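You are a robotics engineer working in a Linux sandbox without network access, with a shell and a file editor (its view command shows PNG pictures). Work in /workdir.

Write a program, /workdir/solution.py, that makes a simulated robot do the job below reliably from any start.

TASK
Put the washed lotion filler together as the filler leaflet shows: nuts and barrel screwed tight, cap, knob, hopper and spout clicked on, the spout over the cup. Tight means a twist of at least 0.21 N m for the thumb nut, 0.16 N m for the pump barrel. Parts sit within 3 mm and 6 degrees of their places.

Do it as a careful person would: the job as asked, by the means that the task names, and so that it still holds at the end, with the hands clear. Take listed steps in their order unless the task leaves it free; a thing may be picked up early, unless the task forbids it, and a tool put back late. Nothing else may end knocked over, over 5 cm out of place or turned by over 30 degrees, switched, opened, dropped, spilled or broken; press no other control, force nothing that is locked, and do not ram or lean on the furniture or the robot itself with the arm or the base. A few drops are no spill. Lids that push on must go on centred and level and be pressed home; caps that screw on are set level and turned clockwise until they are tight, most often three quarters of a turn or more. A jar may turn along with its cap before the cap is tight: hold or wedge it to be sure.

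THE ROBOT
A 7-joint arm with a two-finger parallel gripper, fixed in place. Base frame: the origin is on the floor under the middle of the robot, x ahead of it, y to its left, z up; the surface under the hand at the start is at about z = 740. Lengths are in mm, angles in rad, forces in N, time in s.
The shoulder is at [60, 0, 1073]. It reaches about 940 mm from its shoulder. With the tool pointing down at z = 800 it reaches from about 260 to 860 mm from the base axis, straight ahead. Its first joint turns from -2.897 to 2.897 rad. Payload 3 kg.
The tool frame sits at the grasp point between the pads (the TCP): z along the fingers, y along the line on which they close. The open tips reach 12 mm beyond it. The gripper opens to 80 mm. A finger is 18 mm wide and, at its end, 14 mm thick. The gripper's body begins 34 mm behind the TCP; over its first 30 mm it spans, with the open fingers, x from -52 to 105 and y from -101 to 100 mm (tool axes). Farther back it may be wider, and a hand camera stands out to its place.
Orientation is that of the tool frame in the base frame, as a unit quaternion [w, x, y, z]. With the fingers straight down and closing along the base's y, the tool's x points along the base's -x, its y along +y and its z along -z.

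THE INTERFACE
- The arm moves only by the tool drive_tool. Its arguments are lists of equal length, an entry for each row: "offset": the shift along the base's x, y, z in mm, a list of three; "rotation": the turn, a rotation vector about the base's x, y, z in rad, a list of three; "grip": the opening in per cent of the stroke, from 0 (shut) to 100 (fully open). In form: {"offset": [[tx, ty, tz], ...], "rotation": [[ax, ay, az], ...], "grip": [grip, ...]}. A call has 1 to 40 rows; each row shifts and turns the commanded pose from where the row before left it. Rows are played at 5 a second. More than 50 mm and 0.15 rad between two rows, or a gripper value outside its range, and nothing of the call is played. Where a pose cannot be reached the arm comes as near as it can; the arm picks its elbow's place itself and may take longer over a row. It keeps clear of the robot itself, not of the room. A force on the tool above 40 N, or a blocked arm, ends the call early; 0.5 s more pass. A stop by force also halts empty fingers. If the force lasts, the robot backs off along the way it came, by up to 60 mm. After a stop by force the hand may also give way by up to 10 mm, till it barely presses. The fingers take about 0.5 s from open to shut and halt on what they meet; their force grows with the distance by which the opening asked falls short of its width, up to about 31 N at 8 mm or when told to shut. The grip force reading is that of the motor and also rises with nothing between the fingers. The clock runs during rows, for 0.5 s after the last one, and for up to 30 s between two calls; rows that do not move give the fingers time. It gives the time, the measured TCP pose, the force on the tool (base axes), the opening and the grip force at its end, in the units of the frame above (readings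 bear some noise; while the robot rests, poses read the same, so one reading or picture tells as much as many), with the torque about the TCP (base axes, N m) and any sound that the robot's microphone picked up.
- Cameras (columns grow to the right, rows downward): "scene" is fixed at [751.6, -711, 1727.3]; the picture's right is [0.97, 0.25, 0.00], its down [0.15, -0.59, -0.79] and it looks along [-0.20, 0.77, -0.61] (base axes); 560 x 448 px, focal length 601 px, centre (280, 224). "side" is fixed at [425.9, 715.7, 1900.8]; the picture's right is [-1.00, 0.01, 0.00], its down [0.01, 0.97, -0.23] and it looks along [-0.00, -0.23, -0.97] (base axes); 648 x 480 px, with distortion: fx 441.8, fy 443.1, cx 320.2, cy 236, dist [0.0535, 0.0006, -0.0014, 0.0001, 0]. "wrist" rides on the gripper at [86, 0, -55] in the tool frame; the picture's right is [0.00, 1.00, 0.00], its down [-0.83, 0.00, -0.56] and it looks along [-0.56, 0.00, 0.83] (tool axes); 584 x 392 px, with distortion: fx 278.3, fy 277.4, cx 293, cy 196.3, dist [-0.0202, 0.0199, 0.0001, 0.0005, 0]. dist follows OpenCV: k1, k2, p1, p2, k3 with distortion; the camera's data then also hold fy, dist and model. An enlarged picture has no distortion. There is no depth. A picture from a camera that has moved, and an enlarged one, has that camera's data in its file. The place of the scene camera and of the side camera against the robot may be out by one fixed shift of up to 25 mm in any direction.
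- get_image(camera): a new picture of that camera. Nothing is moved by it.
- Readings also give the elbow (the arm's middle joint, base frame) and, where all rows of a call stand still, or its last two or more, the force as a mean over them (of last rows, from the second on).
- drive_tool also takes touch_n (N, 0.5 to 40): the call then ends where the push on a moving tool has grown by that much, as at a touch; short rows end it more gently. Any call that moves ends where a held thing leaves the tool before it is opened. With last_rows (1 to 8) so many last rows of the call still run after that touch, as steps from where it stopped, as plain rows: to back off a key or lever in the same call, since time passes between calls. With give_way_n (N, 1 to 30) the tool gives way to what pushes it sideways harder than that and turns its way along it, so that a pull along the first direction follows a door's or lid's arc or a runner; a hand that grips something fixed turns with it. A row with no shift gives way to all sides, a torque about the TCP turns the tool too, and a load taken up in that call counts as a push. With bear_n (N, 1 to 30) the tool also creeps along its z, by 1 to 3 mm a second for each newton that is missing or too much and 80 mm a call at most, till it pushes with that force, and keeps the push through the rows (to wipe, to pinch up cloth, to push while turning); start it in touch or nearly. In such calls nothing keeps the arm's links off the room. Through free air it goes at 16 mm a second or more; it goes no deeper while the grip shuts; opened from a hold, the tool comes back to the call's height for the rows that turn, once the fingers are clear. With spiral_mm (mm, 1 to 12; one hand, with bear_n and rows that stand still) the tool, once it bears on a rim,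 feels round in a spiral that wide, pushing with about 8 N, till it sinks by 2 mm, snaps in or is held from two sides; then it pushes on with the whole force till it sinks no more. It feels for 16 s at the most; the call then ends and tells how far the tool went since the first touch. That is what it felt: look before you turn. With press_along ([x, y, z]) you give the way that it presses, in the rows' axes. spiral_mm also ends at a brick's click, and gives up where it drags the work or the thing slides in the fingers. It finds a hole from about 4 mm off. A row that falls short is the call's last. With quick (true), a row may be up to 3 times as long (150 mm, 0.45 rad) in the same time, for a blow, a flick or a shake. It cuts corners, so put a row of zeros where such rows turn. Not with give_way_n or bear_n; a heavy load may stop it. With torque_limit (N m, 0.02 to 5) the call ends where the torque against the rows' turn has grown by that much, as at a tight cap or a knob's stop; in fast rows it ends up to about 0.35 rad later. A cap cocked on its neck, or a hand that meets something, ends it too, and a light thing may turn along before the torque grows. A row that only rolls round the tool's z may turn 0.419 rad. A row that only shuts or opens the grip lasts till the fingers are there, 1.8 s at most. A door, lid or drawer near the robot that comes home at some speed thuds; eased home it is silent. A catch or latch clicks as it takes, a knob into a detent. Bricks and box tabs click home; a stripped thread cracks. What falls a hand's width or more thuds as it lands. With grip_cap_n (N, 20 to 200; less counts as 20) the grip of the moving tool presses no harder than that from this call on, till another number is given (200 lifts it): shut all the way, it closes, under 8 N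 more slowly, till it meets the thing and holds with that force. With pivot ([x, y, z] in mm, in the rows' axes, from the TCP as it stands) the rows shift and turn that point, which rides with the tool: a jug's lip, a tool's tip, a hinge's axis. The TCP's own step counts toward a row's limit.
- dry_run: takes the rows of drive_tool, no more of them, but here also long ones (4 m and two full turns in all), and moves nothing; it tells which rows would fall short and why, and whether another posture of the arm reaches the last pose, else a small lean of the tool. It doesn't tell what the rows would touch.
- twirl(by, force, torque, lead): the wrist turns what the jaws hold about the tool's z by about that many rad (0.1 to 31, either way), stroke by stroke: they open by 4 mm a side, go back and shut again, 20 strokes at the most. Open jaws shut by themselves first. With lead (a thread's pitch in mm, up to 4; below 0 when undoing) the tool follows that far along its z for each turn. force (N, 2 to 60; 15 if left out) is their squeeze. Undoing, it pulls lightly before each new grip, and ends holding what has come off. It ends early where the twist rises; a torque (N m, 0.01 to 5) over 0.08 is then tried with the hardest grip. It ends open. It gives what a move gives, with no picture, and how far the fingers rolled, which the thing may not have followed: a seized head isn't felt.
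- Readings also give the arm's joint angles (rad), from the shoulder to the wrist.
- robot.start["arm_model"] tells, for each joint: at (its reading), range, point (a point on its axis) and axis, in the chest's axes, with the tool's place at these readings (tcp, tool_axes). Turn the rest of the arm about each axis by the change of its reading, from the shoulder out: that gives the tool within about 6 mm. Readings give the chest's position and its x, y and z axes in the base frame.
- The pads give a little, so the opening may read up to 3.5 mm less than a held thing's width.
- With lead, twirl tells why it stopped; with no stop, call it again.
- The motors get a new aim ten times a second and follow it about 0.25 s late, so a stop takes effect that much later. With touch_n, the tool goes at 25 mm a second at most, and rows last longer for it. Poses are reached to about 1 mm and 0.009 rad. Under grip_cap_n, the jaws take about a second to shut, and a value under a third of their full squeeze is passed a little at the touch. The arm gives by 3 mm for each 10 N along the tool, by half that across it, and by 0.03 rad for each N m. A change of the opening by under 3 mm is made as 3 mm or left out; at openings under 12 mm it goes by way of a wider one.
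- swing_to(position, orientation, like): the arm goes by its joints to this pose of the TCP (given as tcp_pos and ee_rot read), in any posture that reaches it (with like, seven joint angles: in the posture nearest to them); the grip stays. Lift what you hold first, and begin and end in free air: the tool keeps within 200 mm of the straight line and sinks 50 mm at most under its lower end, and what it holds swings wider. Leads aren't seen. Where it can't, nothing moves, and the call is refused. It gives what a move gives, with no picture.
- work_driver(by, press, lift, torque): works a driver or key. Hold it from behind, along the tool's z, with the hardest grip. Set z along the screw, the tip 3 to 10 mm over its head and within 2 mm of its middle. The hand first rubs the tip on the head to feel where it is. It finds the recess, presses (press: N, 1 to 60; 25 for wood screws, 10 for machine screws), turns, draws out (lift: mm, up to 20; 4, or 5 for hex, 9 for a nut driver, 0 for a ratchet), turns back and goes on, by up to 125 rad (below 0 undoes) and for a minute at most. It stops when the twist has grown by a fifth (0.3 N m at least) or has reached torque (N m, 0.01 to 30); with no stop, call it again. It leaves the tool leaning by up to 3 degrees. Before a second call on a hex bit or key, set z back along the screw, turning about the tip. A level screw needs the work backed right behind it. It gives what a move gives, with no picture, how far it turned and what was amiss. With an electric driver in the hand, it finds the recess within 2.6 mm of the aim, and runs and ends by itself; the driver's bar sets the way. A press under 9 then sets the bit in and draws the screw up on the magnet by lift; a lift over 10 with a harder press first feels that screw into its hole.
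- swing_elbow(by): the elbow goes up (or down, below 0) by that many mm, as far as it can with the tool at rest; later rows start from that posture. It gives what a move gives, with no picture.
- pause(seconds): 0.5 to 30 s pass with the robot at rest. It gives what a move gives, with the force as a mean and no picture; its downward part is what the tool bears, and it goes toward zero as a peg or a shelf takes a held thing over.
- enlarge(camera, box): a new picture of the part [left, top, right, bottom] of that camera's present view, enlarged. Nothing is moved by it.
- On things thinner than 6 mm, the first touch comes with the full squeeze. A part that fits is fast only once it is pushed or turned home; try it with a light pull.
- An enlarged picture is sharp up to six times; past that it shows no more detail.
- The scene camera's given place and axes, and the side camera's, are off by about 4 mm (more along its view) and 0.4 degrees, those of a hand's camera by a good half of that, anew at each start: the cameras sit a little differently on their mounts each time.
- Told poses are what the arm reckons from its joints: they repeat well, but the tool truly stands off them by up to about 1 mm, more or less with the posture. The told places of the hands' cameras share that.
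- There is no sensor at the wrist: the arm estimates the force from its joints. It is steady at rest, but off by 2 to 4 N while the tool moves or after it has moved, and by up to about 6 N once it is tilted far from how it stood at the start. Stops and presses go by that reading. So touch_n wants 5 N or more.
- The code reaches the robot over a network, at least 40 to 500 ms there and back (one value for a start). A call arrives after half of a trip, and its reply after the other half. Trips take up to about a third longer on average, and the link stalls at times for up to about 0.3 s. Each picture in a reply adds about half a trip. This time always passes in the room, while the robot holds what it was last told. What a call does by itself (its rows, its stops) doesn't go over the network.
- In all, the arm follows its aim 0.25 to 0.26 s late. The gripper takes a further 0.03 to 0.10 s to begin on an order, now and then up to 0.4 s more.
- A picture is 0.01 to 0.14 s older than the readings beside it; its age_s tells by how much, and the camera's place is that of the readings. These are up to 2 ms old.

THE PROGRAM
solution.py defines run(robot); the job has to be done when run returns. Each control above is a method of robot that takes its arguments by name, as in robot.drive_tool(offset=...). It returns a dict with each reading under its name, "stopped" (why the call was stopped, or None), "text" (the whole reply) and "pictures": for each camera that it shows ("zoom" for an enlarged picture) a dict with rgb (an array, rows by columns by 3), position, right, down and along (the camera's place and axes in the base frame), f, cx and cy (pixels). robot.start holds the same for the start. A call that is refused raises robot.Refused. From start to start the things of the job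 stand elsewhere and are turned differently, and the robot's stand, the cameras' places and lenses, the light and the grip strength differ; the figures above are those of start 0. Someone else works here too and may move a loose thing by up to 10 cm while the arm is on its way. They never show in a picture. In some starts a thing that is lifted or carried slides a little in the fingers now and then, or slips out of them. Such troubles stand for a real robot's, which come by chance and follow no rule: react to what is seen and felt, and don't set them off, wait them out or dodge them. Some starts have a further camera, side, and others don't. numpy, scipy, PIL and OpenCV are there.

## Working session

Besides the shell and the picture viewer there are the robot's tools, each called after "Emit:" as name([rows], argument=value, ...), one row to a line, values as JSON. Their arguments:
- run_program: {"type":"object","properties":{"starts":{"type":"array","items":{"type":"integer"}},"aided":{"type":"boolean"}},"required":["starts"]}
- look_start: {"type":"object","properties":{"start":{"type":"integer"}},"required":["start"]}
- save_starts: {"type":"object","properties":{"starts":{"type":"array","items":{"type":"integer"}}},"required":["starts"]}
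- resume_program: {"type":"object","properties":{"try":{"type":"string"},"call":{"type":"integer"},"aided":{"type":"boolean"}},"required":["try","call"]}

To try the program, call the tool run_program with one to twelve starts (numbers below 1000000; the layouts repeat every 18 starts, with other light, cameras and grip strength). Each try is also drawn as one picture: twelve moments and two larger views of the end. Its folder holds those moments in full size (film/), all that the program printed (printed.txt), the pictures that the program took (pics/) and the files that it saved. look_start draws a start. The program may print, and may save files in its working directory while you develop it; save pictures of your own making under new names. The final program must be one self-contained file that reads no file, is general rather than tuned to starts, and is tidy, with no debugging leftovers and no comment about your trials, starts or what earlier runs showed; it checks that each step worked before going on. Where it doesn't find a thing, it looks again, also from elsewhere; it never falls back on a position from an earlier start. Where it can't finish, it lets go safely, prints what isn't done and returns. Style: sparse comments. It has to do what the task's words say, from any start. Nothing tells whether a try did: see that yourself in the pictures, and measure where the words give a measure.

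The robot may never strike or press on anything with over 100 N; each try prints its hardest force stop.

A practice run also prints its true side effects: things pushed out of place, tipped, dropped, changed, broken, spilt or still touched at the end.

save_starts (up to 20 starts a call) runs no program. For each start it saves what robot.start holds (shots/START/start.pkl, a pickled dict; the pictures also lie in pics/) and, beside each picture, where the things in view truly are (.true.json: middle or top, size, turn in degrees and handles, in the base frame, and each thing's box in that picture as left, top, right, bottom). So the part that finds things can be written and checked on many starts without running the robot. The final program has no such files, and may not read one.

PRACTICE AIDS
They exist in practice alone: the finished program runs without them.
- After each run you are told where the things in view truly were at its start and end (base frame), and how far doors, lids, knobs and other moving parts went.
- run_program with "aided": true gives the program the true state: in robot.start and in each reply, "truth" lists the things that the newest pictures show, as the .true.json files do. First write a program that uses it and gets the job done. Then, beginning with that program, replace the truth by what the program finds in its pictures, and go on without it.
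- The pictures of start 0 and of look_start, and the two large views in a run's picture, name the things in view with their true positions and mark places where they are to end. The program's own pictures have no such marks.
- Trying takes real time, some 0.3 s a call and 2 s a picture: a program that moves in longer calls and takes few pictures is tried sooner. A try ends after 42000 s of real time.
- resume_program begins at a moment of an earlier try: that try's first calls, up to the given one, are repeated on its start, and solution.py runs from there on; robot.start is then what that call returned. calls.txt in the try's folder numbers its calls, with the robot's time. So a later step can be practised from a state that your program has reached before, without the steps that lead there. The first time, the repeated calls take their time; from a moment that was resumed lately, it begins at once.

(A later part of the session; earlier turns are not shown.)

```bash
cd /workdir && cat src/60_plan.py src/70_work.py
```

```text
# ---------------------------------------------------------------- room to move

ROOMY = 25.0


class Boxes:
    def __init__(self, rows):
        low, high = (np.array([row[k] for row in rows], float) for k in (0, 1))
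        self.middle, self.half = (low + high) / 2, (high - low) / 2
        self.axes = rot([EY * (row[2] if len(row) > 2 else 0.0) for row in rows])
        signs = np.array(list(itertools.product((-1, 1), repeat=3)))
        self.corners = (self.middle[:, None] + (signs * self.half[:, None]) @ self.axes.swapaxes(1, 2)).reshape(-1, 3)
        self.low, self.high = self.corners.min(axis=0) - ROOMY, self.corners.max(axis=0) + ROOMY

    def distance(self, points):
        points = points[np.all((points > self.low) & (points < self.high), axis=1)]
        d = np.abs((points[None] - self.middle[:, None]) @ self.axes) - self.half[:, None]
        return float((np.linalg.norm(np.maximum(d, 0), axis=2) + np.minimum(d.max(axis=2), 0)).min(initial=ROOMY))


HAND_BOXES = Boxes(HAND)


@functools.lru_cache(None)
def finger_boxes(opening, solid=False):
    """Both fingers at an opening; if solid, with the gap between them filled."""
    rows = [((a[0], 0 if solid else a[1] + opening / 2, a[2]), (b[0], b[1] + opening / 2, b[2])) for a, b in FINGER]
    return Boxes(rows + [((a[0], -b[1], a[2]), (b[0], -a[1], b[2])) for a, b in rows])


# ---------------------------------------------------------------- holds

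TOP_LEANS = (0, -0.25, 0.25, -0.45, 0.45, -0.6, 0.6)
SIDE_LEANS = tuple(side * lean for lean in (0.72, 0.82, 0.95, 1.1, 1.3, 1.57, 1.85) for side in (1, -1))
# Width between the pads and height of the grasp point, for holds from the top and from the side.
TOP = {"block": (50, 22), "valve": (12, 32.5), "gasket": (50, 9), "cover": (50, 13), "nut": (29.4, 15), "barrel": (38, 86),
       "piston": (10, 128), "cap": (45, 18), "collar": (24, 18), "knob": (32, 21), "cup": (52, 19), "hopper": (58, 102),
       "lid": (18, 28)}
SIDE = {"valve": [(12, 21)], "nut": [(29.4, 11)], "barrel": [(38, 62), (38, 45), (38, 78)], "piston": [(10, 40)],
        "cap": [(45, 9)], "collar": [(24, 8)], "knob": [(32, 17.5)], "cup": [(52, 11)], "hopper": [(58, 70), (58, 88)],
        "lid": [(18, 22)], "spout": [(24, 19)]}


class Hold:
    """The tool's pose in a part's frame, the width between the pads there, and the opening to come and go with."""

    def __init__(self, T, width, opening, merit):
        self.T, self.width, self.opening, self.merit = T, width, opening, merit


def top_holds(kind, along=0.0):
    width, height = TOP[kind]
    for lean, spin in itertools.product(TOP_LEANS, (0, np.pi) if kind == "cover" else (0,)):
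        tips = 12 * np.cos(lean) + 9 * abs(np.sin(lean))
        yield pose([along, 0, height - 12 + tips], fingers_down(spin, lean)), width


def fitting(kind, candidates, merit=1.0):
    """Those of the candidate holds that the hand can take without meeting the part itself."""
    found = []
    for T, width in candidates:
        skin = apply(inv(T), SHAPES[kind].skin)
        swept = np.vstack([skin + EZ * back for back in range(0, 61, 12)])
        if HAND_BOXES.distance(swept) > 3 and finger_boxes(width).distance(skin) > -1.5:
            found += [Hold(T, width, width + extra, merit * share) for extra, share in ((12, 1.0), (7, 0.7), (4.5, 0.4))
                      if finger_boxes(width + extra).distance(swept) > 1.5]
    return found


@functools.lru_cache(None)
def holds(kind):
    """All the ways to hold a part, but for turns that leave it looking the same; straight from the top first."""
    found = fitting(kind, top_holds(kind)) if kind in TOP else []
    for along in {"block": (-18, 18), "cover": (-18, 18), "gasket": (-25, 25, -45, 45, -65, 65)}.get(kind, ()):
        found += fitting(kind, top_holds(kind, along), 0.65 - abs(along) / 200)
    spins = 0.1 + np.r_[np.arange(12) * np.pi / 6, -0.2, np.pi - 0.2] if kind == "spout" else (0,)
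    for rank, (width, height) in enumerate(SIDE.get(kind, ())):
        back = 6.0 if width < 35 else 0.0
        found += fitting(kind, [(backed(pose(EZ * height, fingers_down(spin, lean)), back), width)
                                for lean in SIDE_LEANS for spin in spins], 0.9 - 0.1 * rank)
    if kind == "spout":
        found += fitting(kind, [(pose([0, y, 59], fingers_down(spin, lean)), 9) for y in (-30, -50)
                                for spin in (-np.pi / 2, np.pi / 2) for lean in TOP_LEANS], 0.45)
    return found


def spins_of(kind, T):
    """The turns about its own axis that leave a part looking the same; the first has its y level."""
    count = SYMMETRY[kind]
    first = np.arctan2(T[2, 1], T[2, 0]) if count > 2 else 0.0
    return np.array([pose(R=rot(EZ * (first + 2 * np.pi * k / count))) for k in range(count)])


def ease(tools):
    """From 1 for fingers straight down to 0 for poses that put the hand into the table."""
    tilt = np.arccos(np.clip(-tools[..., 2, 2], -1, 1))
    lowest = (tools[..., 2, :3] @ HAND_BOXES.corners.T).min(axis=-1) + tools[..., 2, 3]
    return (1 - 0.45 * tilt) * (1 - 0.6 * np.abs(tools[..., 2, 1])) * (tilt < 1.4) * (lowest > TABLE + 6)


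class Site:
    """A place where a part is taken or left.

    The part enters it at the height rise and is let go at the height rest: once it touches, or else
    in the air if it is to fall. The pose is in the frame of the target, if there is one.
    """

    def __init__(self, local, target=None, rise=10.0, rest=0.0, fall=False):
        self.local, self.target, self.rise, self.rest, self.fall = local, target, rise, rest, fall

    def at(self, scene, height=0.0):
        return shifted(scene.places[self.target] @ self.local if self.target else self.local, EZ * height)


class Planner:
    """Chooses holds and ways that have room."""

    def __init__(self, arm, scene):
        self.arm, self.chain, self.scene = arm, arm.chain, scene
        self.shunned = []

    def room(self, tools, joints, opening, skip=(), target=None, load=None, solid=False):
        """The clearance of the hand (with the arm and the load) and that of the fingers at each tool pose."""
        scene, fingers = self.scene, finger_boxes(round(opening), solid)
        points = np.vstack([scene.cloud(name for name in scene.places if name not in (*skip, target)), scene.fence])
        low, high = tools[:, :3, 3].min(axis=0), tools[:, :3, 3].max(axis=0)
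        close = points[np.all((points > low - 260) & (points < high + 260), axis=1)]
        known, links = scene.cloud([target]), self.chain.links(joints)
        result = np.zeros((2, len(tools)))
        for k, tool in enumerate(tools):
            local, aimed = apply(inv(tool), close), apply(inv(tool), known)
            hand = min(HAND_BOXES.distance(local), 3 * HAND_BOXES.distance(aimed), apply(tool, HAND_BOXES.corners)[:, 2].min() - TRAY)
            for a, b, radius in links:
                a, b = a[k], b[k]
                lowest = min(a[2], b[2]) - radius - 8
                tall = points[points[:, 2] > lowest - ROOMY]
                t = np.clip((tall - a) @ (b - a) / max((b - a) @ (b - a), 1e-6), 0, 1)[:, None]
                hand = min(hand, lowest - TRAY, np.linalg.norm(tall - a - t * (b - a), axis=1).min(initial=999) - radius - 8)
            if load is not None:
                shape, T = load[0], tool @ load[1]
                inner = apply(inv(T), np.vstack([close, known]))
                inner = inner[np.all(np.abs(inner - shape.middle) < np.ptp(shape.skin, axis=0) / 2 + ROOMY, axis=1)]
                hand = min(hand, shape.distance(inner).min() if len(inner) else ROOMY, apply(T, shape.skin)[:, 2].min() - TRAY)
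            tips = apply(tool, fingers.corners)
            result[:, k] = hand, min(fingers.distance(np.vstack([local, aimed])), 3 * (tips[:, 2] - scene.floor(tips)).min())
        return result

    def rate(self, tools, opening, skip=(), target=None, rises=(), backs=(), watch=None, load=None):
        """The merit of each tool pose with the poses above and behind it that lead there, 0 if it won't do."""
        tools = np.array(tools)
        merit = ease(tools)
        chosen = np.flatnonzero(merit)
        if not len(chosen):
            return merit
        ways = np.array([[t] + [shifted(t, EZ * d) for d in rises] + [backed(t, d) for d in backs] for t in tools[chosen]])
        joints, reach = self.chain.solve(ways.reshape(-1, 4, 4))
        joints, reach = joints.reshape(len(ways), -1, 7), reach.reshape(len(ways), -1).min(axis=1)
        for k, way, q, slack in zip(chosen, ways, joints, reach):
            hand, fingers = self.room(way, q, opening, skip, target, load).min(axis=1) if slack > 0 else (0, 0)
            if hand < 3 or fingers < 0.8:
                merit[k] = 0
                continue
            merit[k] *= min(hand / 15, 1) * min(0.2 + fingers / 5, 1) * min(0.3 + 2 * slack, 1) * (1 - 0.02 * abs(q[0, 6]))
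            if watch is not None:
                merit[k] *= 0.3 + 0.7 * self.scene.visible(watch, (way[-1] @ self.arm.mount)[:3, 3], skip)
            for bad in self.shunned:
                between = inv(bad) @ way[0]
                if np.linalg.norm(between[:3, 3]) < 12 and np.linalg.norm(rotvec(between[:3, :3])) < 0.35:
                    merit[k] *= 0.4
        return merit

    def grade(self, name, site, hold):
        """The merit of a hold at a site, and the part's best turn about its axis for it."""
        T = site.at(self.scene, site.rest)
        spins = spins_of(kind_of(name), T)
        merit = self.rate(T @ spins @ hold.T, hold.opening, [name], site.target, (site.rise - site.rest + 20,), (25, 50, 75),
                          apply(T, shape_of(name).edges[::5, :3]))
        return merit.max(), spins[np.argmax(merit)]

    def stopovers(self, name, seat):
        """Sites where a part can be left for a new hold."""
        kind, sites = kind_of(name), []
        for pattern in () if kind in STRIPS else patterns(kind, True) + patterns(kind, False)[:1]:
            up = pattern.rest[2, 2]
            if abs(up) < 0.9 or (up > 0 and kind != "spout"):
                radius = np.linalg.norm(apply(pattern.rest, SHAPES[kind].skin)[:, :2], axis=1).max()
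                spot = self.scene.free_spot(name, radius)
                sites += [Site(pose(spot, rot(EZ * k * np.pi / 6)) @ pattern.rest) for k in range(1 if up > 0.9 else 12)]
        if kind == "spout" and seat:
            sites += [Site(turned(seat.local, EZ * k * np.pi / 6), seat.target, seat.rise, seat.rest + 2, fall=True)
                      for k in (-1, 1, 2, 3, 4, 5, 6, 7)]
        return sites

    def next_move(self, name, seat):
        """The next move of a part towards its seat, or without a seat to any free place, and the merit of the whole way."""
        kind, here = kind_of(name), Site(self.scene.places[name], rise=15.0)
        options = holds(kind)
        grade = functools.lru_cache(None)(lambda site, hold: self.grade(name, site, hold))

        @functools.lru_cache(None)
        def bounds(site):
            T = site.at(self.scene, site.rest)
            return ease(T @ spins_of(kind, T)[:, None] @ np.array([hold.T for hold in options])).max(axis=0)

        @functools.lru_cache(None)
        def link(known, other):
            best, bound = (0.0, None), bounds(known) * bounds(other) * [hold.merit for hold in options]
            for k in np.argsort(-bound, kind="stable"):
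                if 0.8 * bound[k] <= best[0] + 0.01:
                    break
                merit = options[k].merit * grade(known, options[k])[0]
                if merit * bounds(other)[k] > best[0]:
                    best = max(best, (merit * grade(other, options[k])[0], options[k]), key=lambda pair: pair[0])
            return best

        merit, goal = link(here, seat)[0] if seat else 0.0, seat
        sites = self.stopovers(name, seat) if merit < 0.1 else []
        onward = {site: link(seat, site)[0] if seat else 0.3 + site.local[2, 2] for site in sites}
        for _ in range(2):
            for site in sorted(sites, key=onward.get, reverse=True):
                if 0.5 * onward[site] > merit and 0.5 * link(here, site)[0] > merit:
                    merit, goal = 0.5 * min(link(here, site)[0], onward[site]), site
            if merit > 0.03:
                break
            last = sorted(sites, key=onward.get)[-3:]
            onward = {site: 0.5 * max(min(link(other, site)[0], onward[other]) for other in last) for site in sites}
        hold = link(here, goal)[1] if merit else None
        log('plan', name, f'merit {merit:.2f}', 'seat' if goal is seat else f'via {goal.target} ' + show(goal.at(self.scene)), hold and (hold.T[:3, 3], round(float(np.arccos(-hold.T[2, 2])), 2), hold.opening - hold.width))  #dev
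        return merit, hold and (hold, grade(here, hold)[1], goal, grade(goal, hold)[1])

    def obstacles(self, name, site, movable):
        """The fewest of the movable parts that keep the hand from a good hold on a part at a site."""
        T, options = site.at(self.scene, site.rest), holds(kind_of(name))
        opening = options[0].opening
        tools = np.array([T @ spin @ hold.T for hold in options if hold.opening == opening for spin in spins_of(kind_of(name), T)])
        tools = tools[np.argsort(-ease(tools))[:80]]
        near = [other for other in movable if other != name and np.linalg.norm(self.scene.places[other][:2, 3] - T[:2, 3]) < 260]
        free, *singly = (self.rate(tools, opening, {name, *near} - {kept}, site.target, backs=(25, 50, 75)) for kept in [None] + near)
        blocks = np.reshape(singly, (len(near), len(tools))) < 0.45 * free
        return list(itertools.compress(near, blocks[:, np.argmax(free * 0.3 ** blocks.sum(axis=0))]))

    def route(self, goal, opening, load):
        """The lowest way across, from above the tool to above the goal, that has room."""
        chain, start = self.chain, self.arm.tool
        first, last = chain.angles(start, self.arm.joints), chain.angles(goal, chain.solve(goal[None])[0][0])
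        a, b = start[:3, 3], goal[:3, 3]
        span = np.linalg.norm((b - a)[:2])
        t = np.linspace(0, 1, int(max(span / 15, np.abs(last - first).max() / 0.1)) + 3)[:, None]
        bulge = np.abs(np.sin(np.pi * t)) ** 0.6
        line = (a + t * (b - a)) * [1, 1, 0]
        radius = np.linalg.norm(line, axis=1, keepdims=True)
        way = np.tile(np.eye(4), (len(t), 1, 1))
        lowest = max(a[2], b[2], TABLE + 165 if load is None and span > 60 else 0)
        for height in np.arange(lowest, max(lowest + 1, 1200), 20):
            for upright, pull in ((0, 0), (0, 40), (1, 0), (1, 50), (1, 120)):
                way[:, :3, 3] = unit(line) * np.maximum(radius - pull * bulge, min(radius[0], radius[-1], 430)) + EZ * height
                angles = first + t * (last - first)
                azimuth = chain.azimuth(way)[:, None]
                angles[:, :1] += azimuth - azimuth[0] - t * (azimuth[-1] - azimuth[0])
                angles[:, 1:] *= 1 - upright * bulge
                way[:, :3, :3] = Rotation.from_euler("ZYX", angles).as_matrix() @ FLIP
< truncated lines 262-347 >
...e = calibrate(arm.mount, views)
            log('calibrated', (inv(arm.told) @ arm.mount)[:3, 3], f'{score:.2f}')  #dev
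            if score > 0.5:
                return
            arm.mount[:] = arm.told
        raise Failed("the camera does not see the finger pads")

    def survey(self, shift=0.0):
        """Look over the whole table from above and find every loose part that is not where it was."""
        scene, views = self.scene, []
        azimuths = np.radians(np.linspace(-45, 100, 12) + shift)
        for azimuth in azimuths[::1 if bearing(self.arm.tool[:3, 3]) < azimuths.mean() else -1]:
            self.station(azimuth)
            views.append(self.arm.picture(box=np.tile(self.arm.lens.size, 2) * [0.175, 0.175, 0.825, 0.825]))
        if self.built and scene.locate("base", scene.places["base"], views).score < 0.55:
            old = {name: scene.places.pop(name) for name in ["base"] + self.built}
            scene.find(["base"], views)
            change = scene.places.get("base", old["base"]) @ inv(old["base"])
            scene.places.update({name: change @ T for name, T in old.items()})
        stray = []
        for name in PARTS:
            if name not in scene.places:
                stray.append(name)
            elif name not in self.built and name not in FIXTURES and not (name == "base" and self.built):
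                fit = scene.locate(name, scene.places[name], views)
                scene.places[name] = fit.T
                stray += [name] * int(fit.score < 0.65)
        missing = scene.find(stray, views)
        log('survey: stray', stray if len(stray) < 9 else len(stray), 'missing', missing, *[f'{n} {show(scene.places[n])}' for n in stray if n in scene.places and len(stray) < 9])  #dev
        return missing

    def sight(self, name, views):
        """Fit a loose part again from close by."""
        old = self.scene.places[name]
        fit = self.scene.locate(name, old, views, sag=1.5)
        T = fit.T
        if SYMMETRY[kind_of(name)] > 2 and T[:3, 2] @ old[:3, 2] > 0:
            T = pose(T[:3, 3], rot(swing(old[:3, 2], T[:3, 2])) @ old[:3, :3])
        log('  sight', name, show(T), 'moved', T[:3, 3] - old[:3, 3], f'score {fit.score:.2f} seen {fit.seen:.2f}'); record('fit', name, T, views)  #dev
        if judge(shape_of(name), T, views[-1:], self.scene.others(name, "rails")).score < 0.55:
            raise Failed(f"the {name} is not where it was")
        self.scene.places[name] = T
        change = inv(old) @ T
        return np.linalg.norm(change[:3, 3]) < 8 and np.linalg.norm(rotvec(change[:3, :3])) < 0.2

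    def weigh_up(self):
        """Measure how the held part sits in the fingers, where it may have slid."""
        shape = shape_of(self.held)
        view = self.picture(apply(self.arm.tool @ self.grip, shape.skin), 12)
        view.loads, tool = [], view.tool

        def fit_from(slide, tip, slack):
            T = shifted(turned(tool @ self.grip, tool[:3, 1] * tip, tool[:3, 3]), -EZ * slide)
            return fit_shape(shape, T, [view], slack, reach=(5, 3, 1.5, 0.8, 0.5), axes=tool[:3, :3], centre=tool[:3, 3])

        roll = 0.05 if self.held == "spout" else 0.01
        fit = fit_from(0, 0, (2, 1, 1, roll, 0.04, roll))
        if fit.score < 0.72:
            others = [fit_from(slide, tip, (3, 1, 3, 2 * roll, 0.1, 2 * roll)) for slide in (0, 4, 8, 13) for tip in (0, -0.12, 0.12, -0.3, 0.3)]
            fit = max([fit] + [other for other in others if other.score > fit.score + 0.03], key=lambda fit: fit.score)
        change = inv(tool) @ fit.T @ inv(self.grip)
        log('  in hand', self.held, change[:3, 3], rotvec(change[:3, :3]) * 100, f'score {fit.score:.2f} seen {fit.seen:.2f}'); record('hand', self.held, fit.T, [view])  #dev
        if fit.score < 0.45:
            raise Failed(f"the {self.held} does not sit in the fingers as it should")
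        self.grip = inv(tool) @ fit.T

    def aim_at(self, site, spin):
        """Hold the part beside its seat so that the camera sees where it enters, and measure the target there."""
        arm, scene, target = self.arm, self.scene, site.target
        shape, T, wide = shape_of(target), scene.places[target], self.held in STRIPS
        entries = apply(site.at(scene, site.rise), [(x, 0, 0) for x in ((-STUD_X, STUD_X) if wide else (0,))])
        radius = 14 if wide else min(shape_of(self.held).skin[:, 0].max(), 27) + 6
        tool = site.at(scene, site.rise) @ spin @ inv(self.grip)
        side = unit(tool[:3, 1] * [1, 1, 0])
        offsets = np.array([x * np.cross(side, EZ) + y * side + z * EZ
                            for x in (0, -30, 30) for y in (0, -40, 40, -70, 70) for z in (20, 50)])
        merit = self.planner.rate([shifted(tool, d) for d in offsets], arm.opening, load=self.load)
        for k in np.flatnonzero(merit):
            view = arm.preview(shifted(tool, offsets[k]))
            view.loads = [self.load]
            trace = Trace(view, shape, T, scene.others(target, *FIXTURES))
            near = np.linalg.norm(apply(T, trace.points)[:, None] - entries, axis=2) < radius + 6
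            merit[k] = merit[k] ** 0.3 * (np.sqrt(trace.weight @ near).sum() + 0.01) / (1 + np.linalg.norm(offsets[k]) / 300)
        if not merit.any():
            raise Failed(f"there is no room to look at the {target}")
        first = offsets[np.argmax(merit)]
        second = offsets[np.argmax(merit * np.minimum(np.linalg.norm(offsets - first, axis=1), 90))]
        views = []
        for offset in (first, second):
            self.travel(shifted(tool, offset))
            views.append(self.picture(entries, radius + 12))
        fit = fit_shape(shape, T, views, (2, 2, 1, 0, 0, 0.01 * wide), scene.others(target, *FIXTURES))
        log('  target', target, first.round(), second.round(), 'moved', fit.T[:3, 3] - T[:3, 3], f'yaw {np.degrees(bearing(fit.T[:3, 0])):.2f} score {fit.score:.2f} seen {fit.seen:.2f}'); record('fit', target, fit.T, views)  #dev
        if fit.score < 0.5:
            raise Failed(f"the {target} is not where it was")
        scene.places[target] = fit.T

    # ------------------------------------------------------------ taking and leaving

    def take(self, name, hold, spin):
        """Grip a loose part; tells False if it lies so differently that the hold has to be chosen anew."""
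        arm, scene = self.arm, self.scene
        views = []
        for back in (75, 34):
            near = backed(scene.places[name] @ spin @ hold.T, back)
            self.move([near], 25.0, touch_n=12) if views else self.travel(near, hold.opening)
            views.append(self.picture(scene.cloud([name])))
            if not self.sight(name, views):
                self.move([backed(arm.aim, 75 - back)])
                return False
        T = scene.places[name] @ spin
        tool = T @ hold.T
        arm.trim(backed(tool, 28), tool[:3, 2], tool[:3, 1] if name in STRIPS else tool[:3, 2])
        arm.lower(28, 10, tool[:3, 2])
        if np.linalg.norm(arm.miss(tool)[0]) > 3:
            self.planner.shunned.append(tool)
            arm.unload()
            self.move([backed(tool, 75)], 60.0)
            raise Failed(f"the fingers met something beside the {name}")
        arm.grip(0)
        off = apply(inv(arm.tool), tool[:3, 3])
        log('  gripped', name, arm.opening, arm.reading['grasp_force'], 'off', off, arm.force)  #dev
        if not -4.5 < arm.opening - hold.width < 2:
            arm.grip(hold.opening)
            self.move([backed(tool, 75)], 60.0)
            raise Failed(f"the fingers shut to {arm.opening:.0f} mm on the {name}")
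        self.held, self.hold, self.grip = name, hold, shifted(inv(hold.T), off * [1, 0, 1])
        self.origin = scene.places.pop(name) @ spin
        return True

    def let_go(self):
        arm = self.arm
        arm.unload()
        self.scene.places[self.held] = arm.tool @ self.grip
        self.held = None
        arm.grip(self.hold.opening)
        self.move([backed(arm.aim, 75)], 60.0)

    def sink(self, site, spin):
        """Lower the held part into a site by feel; tells whether it got there."""
        arm = self.arm

        def gap():
            self.check_grip()
            return (arm.tool @ self.grip)[2, 3] - site.at(self.scene, site.rest)[2, 3]

        tool = site.at(self.scene, site.rise + 4) @ spin @ inv(self.grip)
        arm.trim(tool, idle=unit(tool[:3, 1] * [1, 1, 0]) if self.held in STRIPS else EZ)
        for attempt, touch in enumerate((7, 12, 12)):
            if attempt == 2 and site.target:
                arm.rows([], rest=3, bear_n=9, spiral_mm=3)
                arm.aim = arm.tool
            if not arm.lower(gap() - 4 * (not site.fall), touch) and not site.fall:
                arm.lower(gap() + 3, touch, step=1.5)
            log(f'  sink gap {gap():.2f}', 'off', (arm.tool @ self.grip)[:2, 3] - site.at(self.scene)[:2, 3], arm.force)  #dev
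            if gap() < 1.6:
                return True
        arm.unload()
        self.move([shifted(arm.aim, EZ * (site.rise - site.rest - gap() + 15))], 40.0)
        return False

    def set_down(self, site, spin):
        """Bring the held part to rest in a site, still in the fingers."""
        for _ in range(3):
            if site.target:
                self.aim_at(site, spin)
            self.travel(site.at(self.scene, site.rise + 20) @ spin @ inv(self.grip))
            self.weigh_up()
            if self.sink(site, spin):
                return
        raise Failed(f"the {self.held} does not go in")

    def drag_near(self, name):
        """Pull a strip that lies out of reach closer by its near end."""
        arm, T = self.arm, self.scene.places[name]
        end = -np.sign(T[:3, 0] @ T[:3, 3])
        options = [(hold, spin) for along in (60, 85, 100) for side in (1, -1) for hold in fitting(name, top_holds(name, side * along))
                   for spin in spins_of(name, T) if (spin @ hold.T)[0, 3] * end > 0]
        merit = [hold.merit * self.planner.rate([T @ spin @ hold.T], hold.opening, [name], backs=(35, 75))[0] for hold, spin in options]
        if not max(merit):
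            raise Failed(f"there is no hold on the {name}")
        if self.take(name, *options[int(np.argmax(merit))]):
            self.move([shifted(arm.aim, EZ * 7)], 20.0)
            self.move([shifted(arm.aim, unit(T[:3, 0] * [1, 1, 0]) * end * 70)], 25.0, touch_n=14)
            arm.lower(10, 7, step=1.5)
            self.let_go()

    # ------------------------------------------------------------ fastening

    def press(self, most):
        """Push down bit by bit until a snap is heard; tells the force that was reached."""
        arm = self.arm
        arm.rows([], rest=3)
        start, top, force = arm.force, arm.tool[2, 3], np.zeros(3)
        inward = -unit(arm.tool[:3, 3] * [1, 1, 0])
        for _ in range(24):
            if "snap" in arm.heard or force[2] > most or top - arm.tool[2, 3] > 4:
                break
            stopped = arm.rows([-1.2 * EZ + 0.28 * force * [1, 1, 0] + 0.36 * inward * (force[2] > 1.5)], rest=2)
            force = arm.force - start
            if stopped:
                break
        log(f'  pressed {top - arm.tool[2, 3]:.1f}', force, repr(arm.heard))  #dev
        arm.unload()
        return force[2]

    def push_home(self, name, seat, height, opening):
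        """Press a part down with the fingertips."""
        arm, point = self.arm, apply(seat.at(self.scene), EZ * height)
        tools = [pose(point - R @ [9 * np.sign(lean), 0, 12], R) for lean in (0, -0.7, 0.7, -0.85, 0.85)
                 for R in (fingers_down(yaw, lean) for yaw in np.arange(24) * np.pi / 12)]
        own = apply(self.scene.places[name], shape_of(name).skin)
        own = own[own[:, 2] > point[2] + 8]
        tools = [shifted(tool, EZ * 4) for tool in tools if HAND_BOXES.distance(apply(inv(tool), own)) > 4
                 and finger_boxes(opening).distance(apply(inv(tool), own)) > 1]
        merit = self.planner.rate(tools, opening, [name], seat.target, rises=(8,), backs=(30, 60))
        if not merit.any():
            raise Failed(f"there is no room to press the {name}")
        tool = tools[int(np.argmax(merit))]
        self.travel(backed(tool, 60), opening)
        self.move([shifted(tool, EZ * 6)], 25.0, touch_n=12)
        arm.trim(shifted(tool, EZ * 2))
        arm.lower(10, 6, step=1.5)
        log(f'  tips touch {arm.tool[2, 3] - tool[2, 3] + 4:.1f}', tool[:3, 2])  #dev
        force = self.press(32)
        self.move([shifted(arm.aim, EZ * 5), backed(shifted(arm.aim, EZ * 5), 60)], 60.0)
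        if "snap" not in arm.heard and force < 28:
            self.planner.shunned.append(tool)
            raise Failed(f"the {name} did not click")

    def screw_tight(self, name, seat, pitch, torque):
        """Turn a part in strokes, within the widest sector in which the hand has room, until it is tight."""
        arm, hold = self.arm, holds(kind_of(name))[0]
        opening, bottom = hold.width + 16, seat.at(self.scene)[:3, 3]
        centre = np.r_[bottom[:2], self.scene.places[name][2, 3] + hold.T[2, 3]]
        yaws = bearing(bottom) - arm.chain.range[6].mean() - np.arange(-2.4, 2.41, 0.1)
        tools = [pose(centre, fingers_down(yaw)) for yaw in yaws]
        free = self.planner.rate(tools, opening + 4, [name], seat.target, rises=(bottom[2] - self.scene.places[name][2, 3],), backs=(40,)) > 0.25
        runs = [list(run) for good, run in itertools.groupby(range(len(yaws)), free.__getitem__) if good]
        sector = max(runs, key=len, default=[])
        if len(sector) < 7:
            raise Failed(f"there is no room to turn the {name}")
        spare = max(len(sector) - 19, 2) // 2
        first, stroke = tools[sector[spare]], yaws[sector[spare]] - yaws[sector[-1 - spare]]
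        log('  sector', len(sector), 'stroke', round(stroke, 2))  #dev
        self.travel(backed(first, 45), opening)
        arm.trim(backed(first, 28))
        if arm.lower(28, 10):
            raise Failed(f"the fingers met something beside the {name}")
        rolled = 0.0
        while rolled < 2 * np.pi * (seat.rest / pitch + 2.5):
            q0 = arm.joints[6]  #dev
            stopped = arm.call("twirl", by=stroke, force=15, torque=torque, lead=pitch)
            rolled += float(arm.reading.get("fingers rolled", 0.0))
            log(f'  twirl rolled {rolled:.1f} dq7 {arm.joints[6] - q0:.2f}', arm.tool[:3, 3] - centre, arm.reading.get('strokes'))  #dev
            if stopped:
                break
            arm.asked = opening
            down = min(rolled * pitch / (2 * np.pi), centre[2] - hold.T[2, 3] - bottom[2] + 0.5)
            self.move([shifted(first, -EZ * down)])
        arm.asked = opening
        self.move([backed(arm.tool, 75)], 60.0)
        if not stopped or "twist" not in stopped:
            raise Failed(f"the {name} did not come tight: {stopped}")
        self.scene.places[name] = seat.at(self.scene)
```

```bash
cd /workdir && cat src/80_job.py
```

```text
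# ---------------------------------------------------------------- the job

class Step:
    """A step of the leaflet. A thread is its pitch and the twist to reach; a click, the height and opening to press at."""

    def __init__(self, name, target, offset, rise, rest=0.0, fall=False, thread=None, click=None):
        self.name, self.seat, self.thread, self.click = name, Site(pose(offset), target, rise, rest, fall), thread, click


STEPS = [
    Step("block", "base", (0, ROW_Y, PLATE), 65),
    Step("valve 1", "block", (-PORT_X, 0, 12), 16),
    Step("valve 2", "block", (PORT_X, 0, 12), 16),
    Step("gasket", "base", (0, ROW_Y, 39), 37, 7, fall=True),
    Step("cover", "base", (0, ROW_Y, 43.1), 33),
    Step("nut 1", "base", (-STUD_X, ROW_Y, 53.4), 22, 7.2, thread=(1.25, 0.3)),
    Step("nut 2", "base", (STUD_X, ROW_Y, 53.4), 22, 7.2, thread=(1.25, 0.3)),
    Step("barrel", "cover", (0, 0, 10.4), 12.5, 6, thread=(3.0, 0.25)),
    Step("piston", "barrel", (0, 0, 11.6), 84),
    Step("cap", "piston", (0, 0, 71), 64, 16, fall=True, click=(18, 16)),
    Step("collar", "piston", (0, 0, 89), 46),
    Step("knob", "piston", (0, 0, 120.8), 14.5, 1.2, click=(27, 0)),
    Step("cup", "base", (*RING, PLATE), 4),
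    Step("spout", "cover", (PORT_X, 0, 10.4), 16.5, 1.3, click=(31, 12)),
    Step("hopper", "cover", (-PORT_X, 0, 10.4), 12.5, 1.3, click=(110, 44)),
    Step("lid", "hopper", (0, 0, 103), 7.5),
]


class Job(Worker):
    def get_ready(self):
        self.calibrate()
        for shift in (0, 6, -6):
            missing = self.survey(shift)
            if not missing:
                return self.scene.furnish()
        raise Failed(f"not to be seen: {', '.join(missing)}")

    def carry(self, name, hold, spin, site, turn):
        """Take a part to a site and leave it in the fingers there; tells False if it has to be planned anew."""
        if not self.take(name, hold, spin):
            return False
        self.move([shifted(self.arm.aim, EZ * 35)], 40.0)
        self.weigh_up()
        self.arm.heard = ""
        self.set_down(site, turn)
        return True

    def make_room(self, name, sites):
        """Put aside one loose part that is in the hand's way at one of the sites; tells whether there was one."""
        movable = [step.name for step in STEPS if step.name in self.scene.places and step.name not in self.built]
        for site in sites:
            for other in self.planner.obstacles(name, site, [part for part in movable if part not in STRIPS]):
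                merit, move = self.planner.next_move(other, None)
                if merit > 0.02:
                    if self.carry(other, *move):
                        self.let_go()
                    return True
        return False

    def bring(self, step):
        """Take the part to its seat, by way of other places where it needs a new hold."""
        name, arm = step.name, self.arm
        for _ in range(9):
            if np.abs(arm.chain.solve(arm.tool[None])[0][0] - arm.joints).max() > 0.25:
                self.stand_clear()
            merit, move = self.planner.next_move(name, step.seat)
            if merit < 0.04 and self.make_room(name, [Site(self.scene.places[name]), step.seat]):
                continue
            if not move and name in STRIPS:
                self.drag_near(name)
            elif not move:
                raise Failed(f"there is no hold on the {name}")
            elif self.carry(name, *move):
                hold, _, site, _ = move
                if site is not step.seat:
                    self.let_go()
                    continue
                if step.click and not site.fall and np.linalg.norm(hold.T[:2, 3]) < 10:
                    self.press(27)
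                elif name == "lid":
                    self.press(12)
                return self.let_go()
        raise Failed(f"the {name} cannot be brought to its seat")

    def sits(self, step, height=0.0):
        """Whether the part is seen to sit at that height over its seat."""
        name, scene = step.name, self.scene
        shape, seat = shape_of(name), step.seat.at(scene, height)
        views = [self.picture(apply(seat, shape.skin))]
        droop = 0.05 if name == "spout" else 0.01
        fit = fit_shape(shape, seat, views, (1, 1, 1.5, droop, droop, 0.03), scene.others(name, *FIXTURES), centre=seat[:3, 3])
        off = inv(seat) @ fit.T
        turn = rotvec(off[:3, :3])
        log('  confirm', name, off[:3, 3], np.degrees(turn), f'score {fit.score:.2f} seen {fit.seen:.2f}'); record('fit', name, fit.T, views); tell(kind_of(name))  #dev
        if fit.score < 0.45 or np.linalg.norm(off[:3, 3]) > 3.5 or np.linalg.norm(turn[:2]) > 0.07 + droop or abs(turn[2]) > 0.05:
            return False
        scene.places[name] = pose([*fit.T[:2, 3], seat[2, 3]], seat[:3, :3])
        return True

    def install(self, step):
        name, seat = step.name, step.seat
        if name not in self.built:
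            self.bring(step)
            if not self.sits(step, seat.rest if step.thread else 0.0):
                raise Failed(f"the {name} does not sit in its place")
            self.built.append(name)
        if step.thread:
            self.screw_tight(name, seat, *step.thread)
        elif step.click and not self.arm.heard.endswith("snap"):
            self.push_home(name, seat, *step.click)
        else:
            return
        if not self.sits(step):
            raise Failed(f"the {name} is not home")

    def recover(self):
        """Put down what is in the fingers, and look the table over again."""
        arm = self.arm
        arm.unload()
        if self.held:
            self.set_down(Site(self.origin, rise=20.0), np.eye(4))
            self.let_go()
        self.stand_clear()
        self.survey()

    def carry_out(self, step):
        for attempt in range(6):
            try:
                if attempt:
                    self.recover()
                if step.name not in self.scene.places:
                    raise Failed(f"the {step.name} is not to be seen")
                return self.install(step)
            except Failed as why:
                print(f"{step.name}: {why}")
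                if ONCE: raise  #dev
        raise Failed(f"gave up on the {step.name}")


def run(robot):
    job, left = Job(robot), list(STEPS)
    try:
        job.get_ready()
        while left:
            job.carry_out(left[0])
            left.pop(0)
        job.stand_clear()
    except Failed as why:
        print(f"Stopped: {why}. Not done: {', '.join(step.name for step in left)}.")
```

```bash
cd /workdir && sed -n 255,270p src/60_plan.py; sed -n 1,85p src/70_work.py
```

```text
            for upright, pull in ((0, 0), (0, 40), (1, 0), (1, 50), (1, 120)):
                way[:, :3, 3] = unit(line) * np.maximum(radius - pull * bulge, min(radius[0], radius[-1], 430)) + EZ * height
                angles = first + t * (last - first)
                azimuth = chain.azimuth(way)[:, None]
                angles[:, :1] += azimuth - azimuth[0] - t * (azimuth[-1] - azimuth[0])
                angles[:, 1:] *= 1 - upright * bulge
                way[:, :3, :3] = Rotation.from_euler("ZYX", angles).as_matrix() @ FLIP
                joints, reach = chain.solve(way)
                if reach[1:-1].min() > -0.06 and np.abs(np.diff(joints, axis=0)).max() < 0.45:
                    if self.room(way, joints, opening, load=load, solid=True).min() > 17:
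                        return way
                    break
        raise Failed("there is no way with room")
# ---------------------------------------------------------------- handling

PARTS = ("base", "tray 1", "tray 2", "cover", "gasket", "block", "lid", "knob", "hopper", "barrel", "piston", "cap",
         "valve 1", "valve 2", "nut 1", "nut 2", "spout", "collar", "cup")
AROUND = np.vstack([np.eye(3), -np.eye(3)])


class Worker:
    def __init__(self, robot):
        self.arm, self.scene = Arm(robot), Scene()
        self.planner = Planner(self.arm, self.scene)
        self.built = []
        self.held = self.hold = self.grip = self.origin = None

    @property
    def load(self):
        return (shape_of(self.held), self.grip) if self.held else None

    # ------------------------------------------------------------ moving

    def check_grip(self):
        if self.held and self.arm.opening < self.hold.width - 5:
            name, self.held = self.held, None
            raise Failed(f"the {name} slipped out of the fingers")

    def move(self, path, speed=160.0, **options):
        arm = self.arm
        stopped = arm.follow(path, speed, **options)
        self.check_grip()
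        if stopped:
            raise Failed(f"the arm stopped on its way: {stopped}")
        if np.linalg.norm(arm.miss(arm.aim)[0]) > 4:
            log('  SHORT', arm.miss(arm.aim), arm.joints, arm.reading['text'][-300:])  #dev
            arm.aim = arm.tool

    def travel(self, goal, opening=None):
        """Up, across and gently down. The fingers open or shut only on the way across."""
        arm = self.arm
        opening = arm.asked if opening is None else opening
        way = self.planner.route(goal, max(opening, arm.opening), self.load)
        if way[0, 2, 3] > arm.aim[2, 3] + 1:
            self.move(way[:1], rest=0)
        arm.asked = opening
        self.move(way[1:])
        if way[-1, 2, 3] > goal[2, 3] + 1:
            self.move([goal], 25.0, touch_n=15)
        shift, turn = arm.miss(goal)
        log('travel', goal[:3, 3], 'top', round(way[0, 2, 3]), 'miss', np.linalg.norm([shift, turn], axis=1) * [1, 100], 'dq', np.abs(arm.joints - arm.chain.solve(goal[None])[0][0]).max().round(2))  #dev
        if np.linalg.norm(shift) > 5 or np.linalg.norm(turn) > 0.05:
            self.planner.shunned.append(goal)
            raise Failed("the arm did not get where it was to go")

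    def stand_clear(self):
        """Raise the empty hand well above the parts, and bring the elbow back up."""
        arm = self.arm
        azimuth = bearing(arm.tool[:3, 3])
        self.travel(pose(heading(azimuth) * 560 + EZ * (TABLE + 340), fingers_down(azimuth)))
        posture = arm.chain.solve(arm.tool[None])[0][0]
        if np.abs(posture - arm.joints).max() > 0.15:
            arm.call("swing_to", position=arm.reading["tcp_pos"], orientation=arm.reading["ee_rot"], like=posture.tolist())

    # ------------------------------------------------------------ looking

    def picture(self, points, margin=8.0):
        view = self.arm.picture((points[:, None] + margin * AROUND).reshape(-1, 3))
        view.loads = [self.load] if self.held else []
        return view

    def station(self, azimuth):
        self.travel(pose(heading(azimuth) * 660 + EZ * (TABLE + 360), fingers_down(azimuth + np.pi / 2, -0.6)), 80)

    def calibrate(self):
        arm = self.arm
        for azimuth in (0.4, 0.0, 0.8):
            self.station(azimuth)
            views = []
            for opening in (80, 55, 30):
                arm.grip(opening)
                views.append(arm.picture(apply(arm.tool, pad_shape(opening + 16).edges[:, None, :3] + 8 * AROUND).reshape(-1, 3)))
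            score = calibrate(arm.mount, views)
            log('calibrated', (inv(arm.told) @ arm.mount)[:3, 3], f'{score:.2f}')  #dev
            if score > 0.5:
                return
            arm.mount[:] = arm.told
        raise Failed("the camera does not see the finger pads")
```

```bash
cd /workdir && ls dev runs | head -120; cat dev/build.py dev/plantest.py dev/diag.py dev/brief.py dev/sub.py; cat dev/p.sh; nproc; free -g
```

```text
dev:
brief.py
build.py
c2.py
collect.py
diag.py
dims.py
dv.py
findtest.py
handfit.py
harness.py
job.py
layouts.py
lib1.py
lib2.py
mkscenes.py
mounts.pkl
mounts2.pkl
p.sh
plantest.py
scenes.pkl
sheet.py
sub.py
x0.py
x1.py
x2.py
x3.py
x4.py

runs:
001_start0
003_start1
004_start0
005_start0
006_start0
006_start12
006_start5
007_start0
008_start0
009_start0
010_start0
011_start0
012_start0
013_start0
014_start0
015_start0
016_start0
017_start0
018_start0
019_start0
020_start0
021_start0
022_start19
022_start27
023_start18
023_start20
023_start21
023_start23
023_start24
023_start26
023_start30
023_start31
023_start33
023_start35
024_start31
024_start35
025_start0
026_start0
027_start0
028_start0
029_start18
029_start19
029_start20
029_start21
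"""python3 dev/build.py final | devfile [run=FOLDER step=NAME once=1 stop=NAME]"""
import sys,glob,pickle,base64,zlib,os,re
os.chdir('/workdir')
opt=dict(a.split('=',1) for a in sys.argv[2:])
src=[open(f).read() for f in sorted(glob.glob('src/*.py'))]
text='\n\n'.join(s.rstrip('\n')+'\n' for s in src)
if sys.argv[1]=='final':
    text=''.join(l for l in text.splitlines(True) if not l.rstrip().endswith('#dev'))
else:
    state=None
    if 'run' in opt:
        state=pickle.load(open(f'runs/{opt["run"]}/marks.pkl','rb'))[opt['step']]
        print('resume try',opt['run'],'call',pickle.loads(zlib.decompress(state))['call'])
    text+='\n\nSTATE=%r\n'%(base64.b64encode(state) if state else None)
    text+=open('dev/harness.py').read()+f'\nONCE={int(opt.get("once",0))}; STOP={opt.get("stop")!r}\n'+open(f'dev/{sys.argv[1]}.py').read()
open('solution.py','w').write(text)
compile(text,'solution.py','exec'); print(len(text.splitlines()),'lines')
exec(open('/workdir/dev/dv.py').read())
import time
S=pickle.load(open('/workdir/dev/scenes.pkl','rb'))
class FakeArm: pass
def setup(run):
    arm=FakeArm(); arm.chain=Chain(S[run]['start']); arm.mount=S[run]['mount']; sc=Scene(); sc.places={k:v.copy() for k,v in S[run]['places'].items()}; sc.furnish()
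    return arm,sc,Planner(arm,sc)
if __name__=='__main__':
  for run in sys.argv[1:] or S:
    arm,sc,pl=setup(run); out=[]; t0=time.time()
    def log(tag,name,merit,where,hold): out.append(f'{name} {merit[6:]}'+('' if where=='seat' else ' port' if 'cover' in where else ' park')+(f' l{hold[1]}' if hold and hold[1] else '')+(f' op{hold[2]:.0f}' if hold and hold[2]<11 else '')+(f' x{hold[0][0]:.0f}' if hold and abs(hold[0][0])>10 else '')+(' tube' if hold and hold[0][1]<-20 else ''))
    job=Job.__new__(Job); job.arm,job.scene,job.planner,job.built=arm,sc,pl,[]
    def carry(name,hold,spin,site,turn): sc.places[name]=site.at(sc)@turn; return True
    job.carry=carry; job.let_go=lambda:0; job.stand_clear=lambda:0; job.press=lambda f:0; arm.tool=np.eye(4); arm.joints=0
    def drag(name): T=sc.places[name]; sc.places[name]=shifted(T,-np.sign(T[:3,0]@T[:3,3])*T[:3,0]*70); out.append('DRAG')
    job.drag_near=drag
    for st in STEPS:
        t=time.time()
        try: job.bring(st); job.built.append(st.name)
        except Failed as e: out.append('FAILED '+str(e)); job.built.append(st.name)
        if time.time()-t>8: out[-1]+=f' ({time.time()-t:.0f}s)'
        sc.places[st.name]=st.seat.at(sc)
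    print(int(run.split('start')[1])%18,f'{time.time()-t0:.0f}s',' | '.join(o for o in out if not(o.split()[-1][:2]=='0.' and float(o.split()[-1])>0.3 or 'l0.25' in o and o[-5:]=='l0.25' and ' 0.7' in o)),flush=True)
__name__='x'; exec(open('/workdir/dev/plantest.py').read())
import zlib
def frommark(run,step):
    m=pickle.loads(zlib.decompress(pickle.load(open(f'/workdir/runs/{run}/marks.pkl','rb'))[step]))
    arm=FakeArm(); arm.chain=Chain(m['start']); arm.mount=m['arm']['mount']; sc=Scene(); vars(sc).update(m['scene']); arm.tool=m['tool']; arm.joints=m['joints']
    return arm,sc,Planner(arm,sc),[s for s in STEPS if s.name==step][0]
def upto(run,name):
    if run not in S: return frommark(run,name)
    arm,sc,pl=setup(run)
    for st in STEPS:
        if st.name==name: return arm,sc,pl,st
        sc.places[st.name]=st.seat.at(sc)
def diag(run,name,where='here',top=8,flt=lambda h:True,put={}):
    arm,sc,pl,st=upto(run,name); sc.places.update(put); site=Site(sc.places[name],rise=15.) if where=='here' else st.seat; T=site.at(sc,site.rest); rows=[]
    for h in holds(kind_of(name)):
        if not flt(h): continue
        for s in spins_of(kind_of(name),T):
            t=T@s@h.T; e=ease(t)
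            if not e: continue
            way=np.array([t,shifted(t,EZ*(site.rise-site.rest+20))]+[backed(t,d) for d in (25,50,75)]); q,r=arm.chain.solve(way); hand,f=pl.room(way,q,h.opening,[name],site.target)
            R=h.T[:3,:3]; lean=np.arccos(-R[2,2])
            worst=min((HAND_BOXES.distance(apply(inv(t),sc.cloud([n]))),n) for n in sc.places if n!=name); fw=min((finger_boxes(round(h.opening)).distance(apply(inv(t),sc.cloud([n]))),n) for n in sc.places if n!=name)
            rows.append((min(hand.min()/3,f.min(),r.min()*30+1,3)+e,f'p{h.T[:3,3].round()} lean {lean:.2f} tz{t[:3,2]} op{h.opening-h.width:.0f} ease {e:.2f} reach {r.min():.2f} hand {hand.min():.0f} ({worst[1]} {worst[0]:.0f}) fing {f.min():.1f} ({fw[1]} {fw[0]:.0f})'))
    print(run,name,where,show(T),len(rows))
    for r in sorted(rows,key=lambda r:-r[0])[:top]: print('   ',r[1])
def lying(p,z): z=unit(z); return pose(p,np.c_[EZ,np.cross(z,EZ),z])
import sys,re,glob,os
num=lambda s:[float(x) for x in re.findall(r'-?\d+\.?\d*(?:e-?\d+)?',s)]
for pat in sys.argv[1:]:
  for d in sorted(glob.glob(f'/workdir/runs/{pat}*'),key=lambda d:int(d.split('start')[1])):
    st=int(d.split('start')[1]); print('#####',os.path.basename(d),'layout',st%18); step=''; sinks=0; snaps=[]; last=''
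    for l in open(d+'/log.txt'):
        l=re.sub(r' +',' ',l.rstrip()).replace('[ ','['); m=re.match(r'\[(\d+) (\d+)s\] ?(.*)',l)
        if not m: print('    ',l[:150]); continue
        n,t=m[1],m[3].strip(); out=None
        if t.startswith('== mark'): step=' '.join(t.split()[2:-2]); continue
        if t.startswith('!!') or t.startswith('SHORT') or t.startswith('doubtful'): out=t
        elif t.startswith('survey') and 'stray 19 missing []' not in t: out=t
        elif t.startswith('calibrated') and num(t)[-1]<0.8: out=t
        elif t.startswith('plan'):
            if ' seat ' not in t or float(t.split('merit ')[1][:4])<0.2: out=re.sub(r'array|\(|\)|z\[.*?\]','',t)
        elif t.startswith('>'):
            if 'passed its limit' in t: out='FORCE '+re.search(r'limit at \d+ N',t)[0]+' '+t[2:40]
            elif 'heard' in t and 'heard: snap' not in t: out='HEARD '+t.split('heard:')[1][:60]
            elif 'stopped' in t and not re.search('twist at the wrist rose|sank and bears|as much as was asked',t): out=t[2:14]+t[t.index('stopped'):]
        elif t.startswith('sink'):
            if num(t)[0]>=1.6 or num(t)[0]<-2.2: out=t
        elif t.startswith('pressed'):
            v=num(t); snaps.append(f'{step}:{v[3]:.0f}'+('' if 'snap' in t else '(no)'))
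        elif t.startswith('in hand'):
            v=num(t.split('[',1)[1])
            if max(map(abs,v[:3]))>1.8 or max(map(abs,v[3:6]))>4 or v[6]<0.7: out=t
        elif t.startswith('sight'):
            v=num(t.split('moved')[1])
            if max(map(abs,v[:3]))>4 or v[3]<0.68: out=t
        elif t.startswith('target'):
            v=num(t.split('moved')[1])
            if max(map(abs,v[:3]))>3 or v[4]<0.65: out=t
        elif t.startswith('confirm'):
            v=num(t.split('[',1)[1])
            if max(map(abs,v[:3]))>2 or abs(v[5])>1.5 or v[6]<0.65: out=t
        elif t.startswith('gripped'):
            v=num(t.split('off')[1])
            if max(map(abs,v[:3]))>2.7: out=t
        elif t.startswith('twirl'): last=t
        if t.startswith('confirm') and last: snaps.append(f'{step}:{num(last)[0]:.0f}rad'); last=''
        if out: print(f' {n} {step}:',out[:int(os.environ.get('W',170))])
    print('   ',' '.join(snaps),'|',open(d+'/printed.txt').read().strip().split('\n')[-1][:80])
def sub(path,a,b,cnt=1):
    path='/workdir/src/'+path; s=open(path).read(); assert a in s,(path,a); open(path,'w').write(s.replace(a,b,cnt))
def between(path,a,b,new):
    path='/workdir/src/'+path; s=open(path).read(); i=s.index(a); j=s.index(b,i+1) if b else len(s); open(path,'w').write(s[:i]+new+s[j:])
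#!/bin/bash
# print a run's log compactly: p.sh run [from-pattern] [to-pattern]
sed 's/the force on the tool changed by as much.*/TOUCH/; s/ft_force/F/; s/ft_torque/M/; s/  */ /g; s/\[ /[/g' /workdir/runs/$1/log.txt | cut -c1-${W:-200} | sed -n "/${2:-.}/,/${3:-ZZZZ}/p"
2
               total        used        free      shared  buff/cache   available
Mem:               3           0           3           0           0           3
Swap:              0           0           0
```

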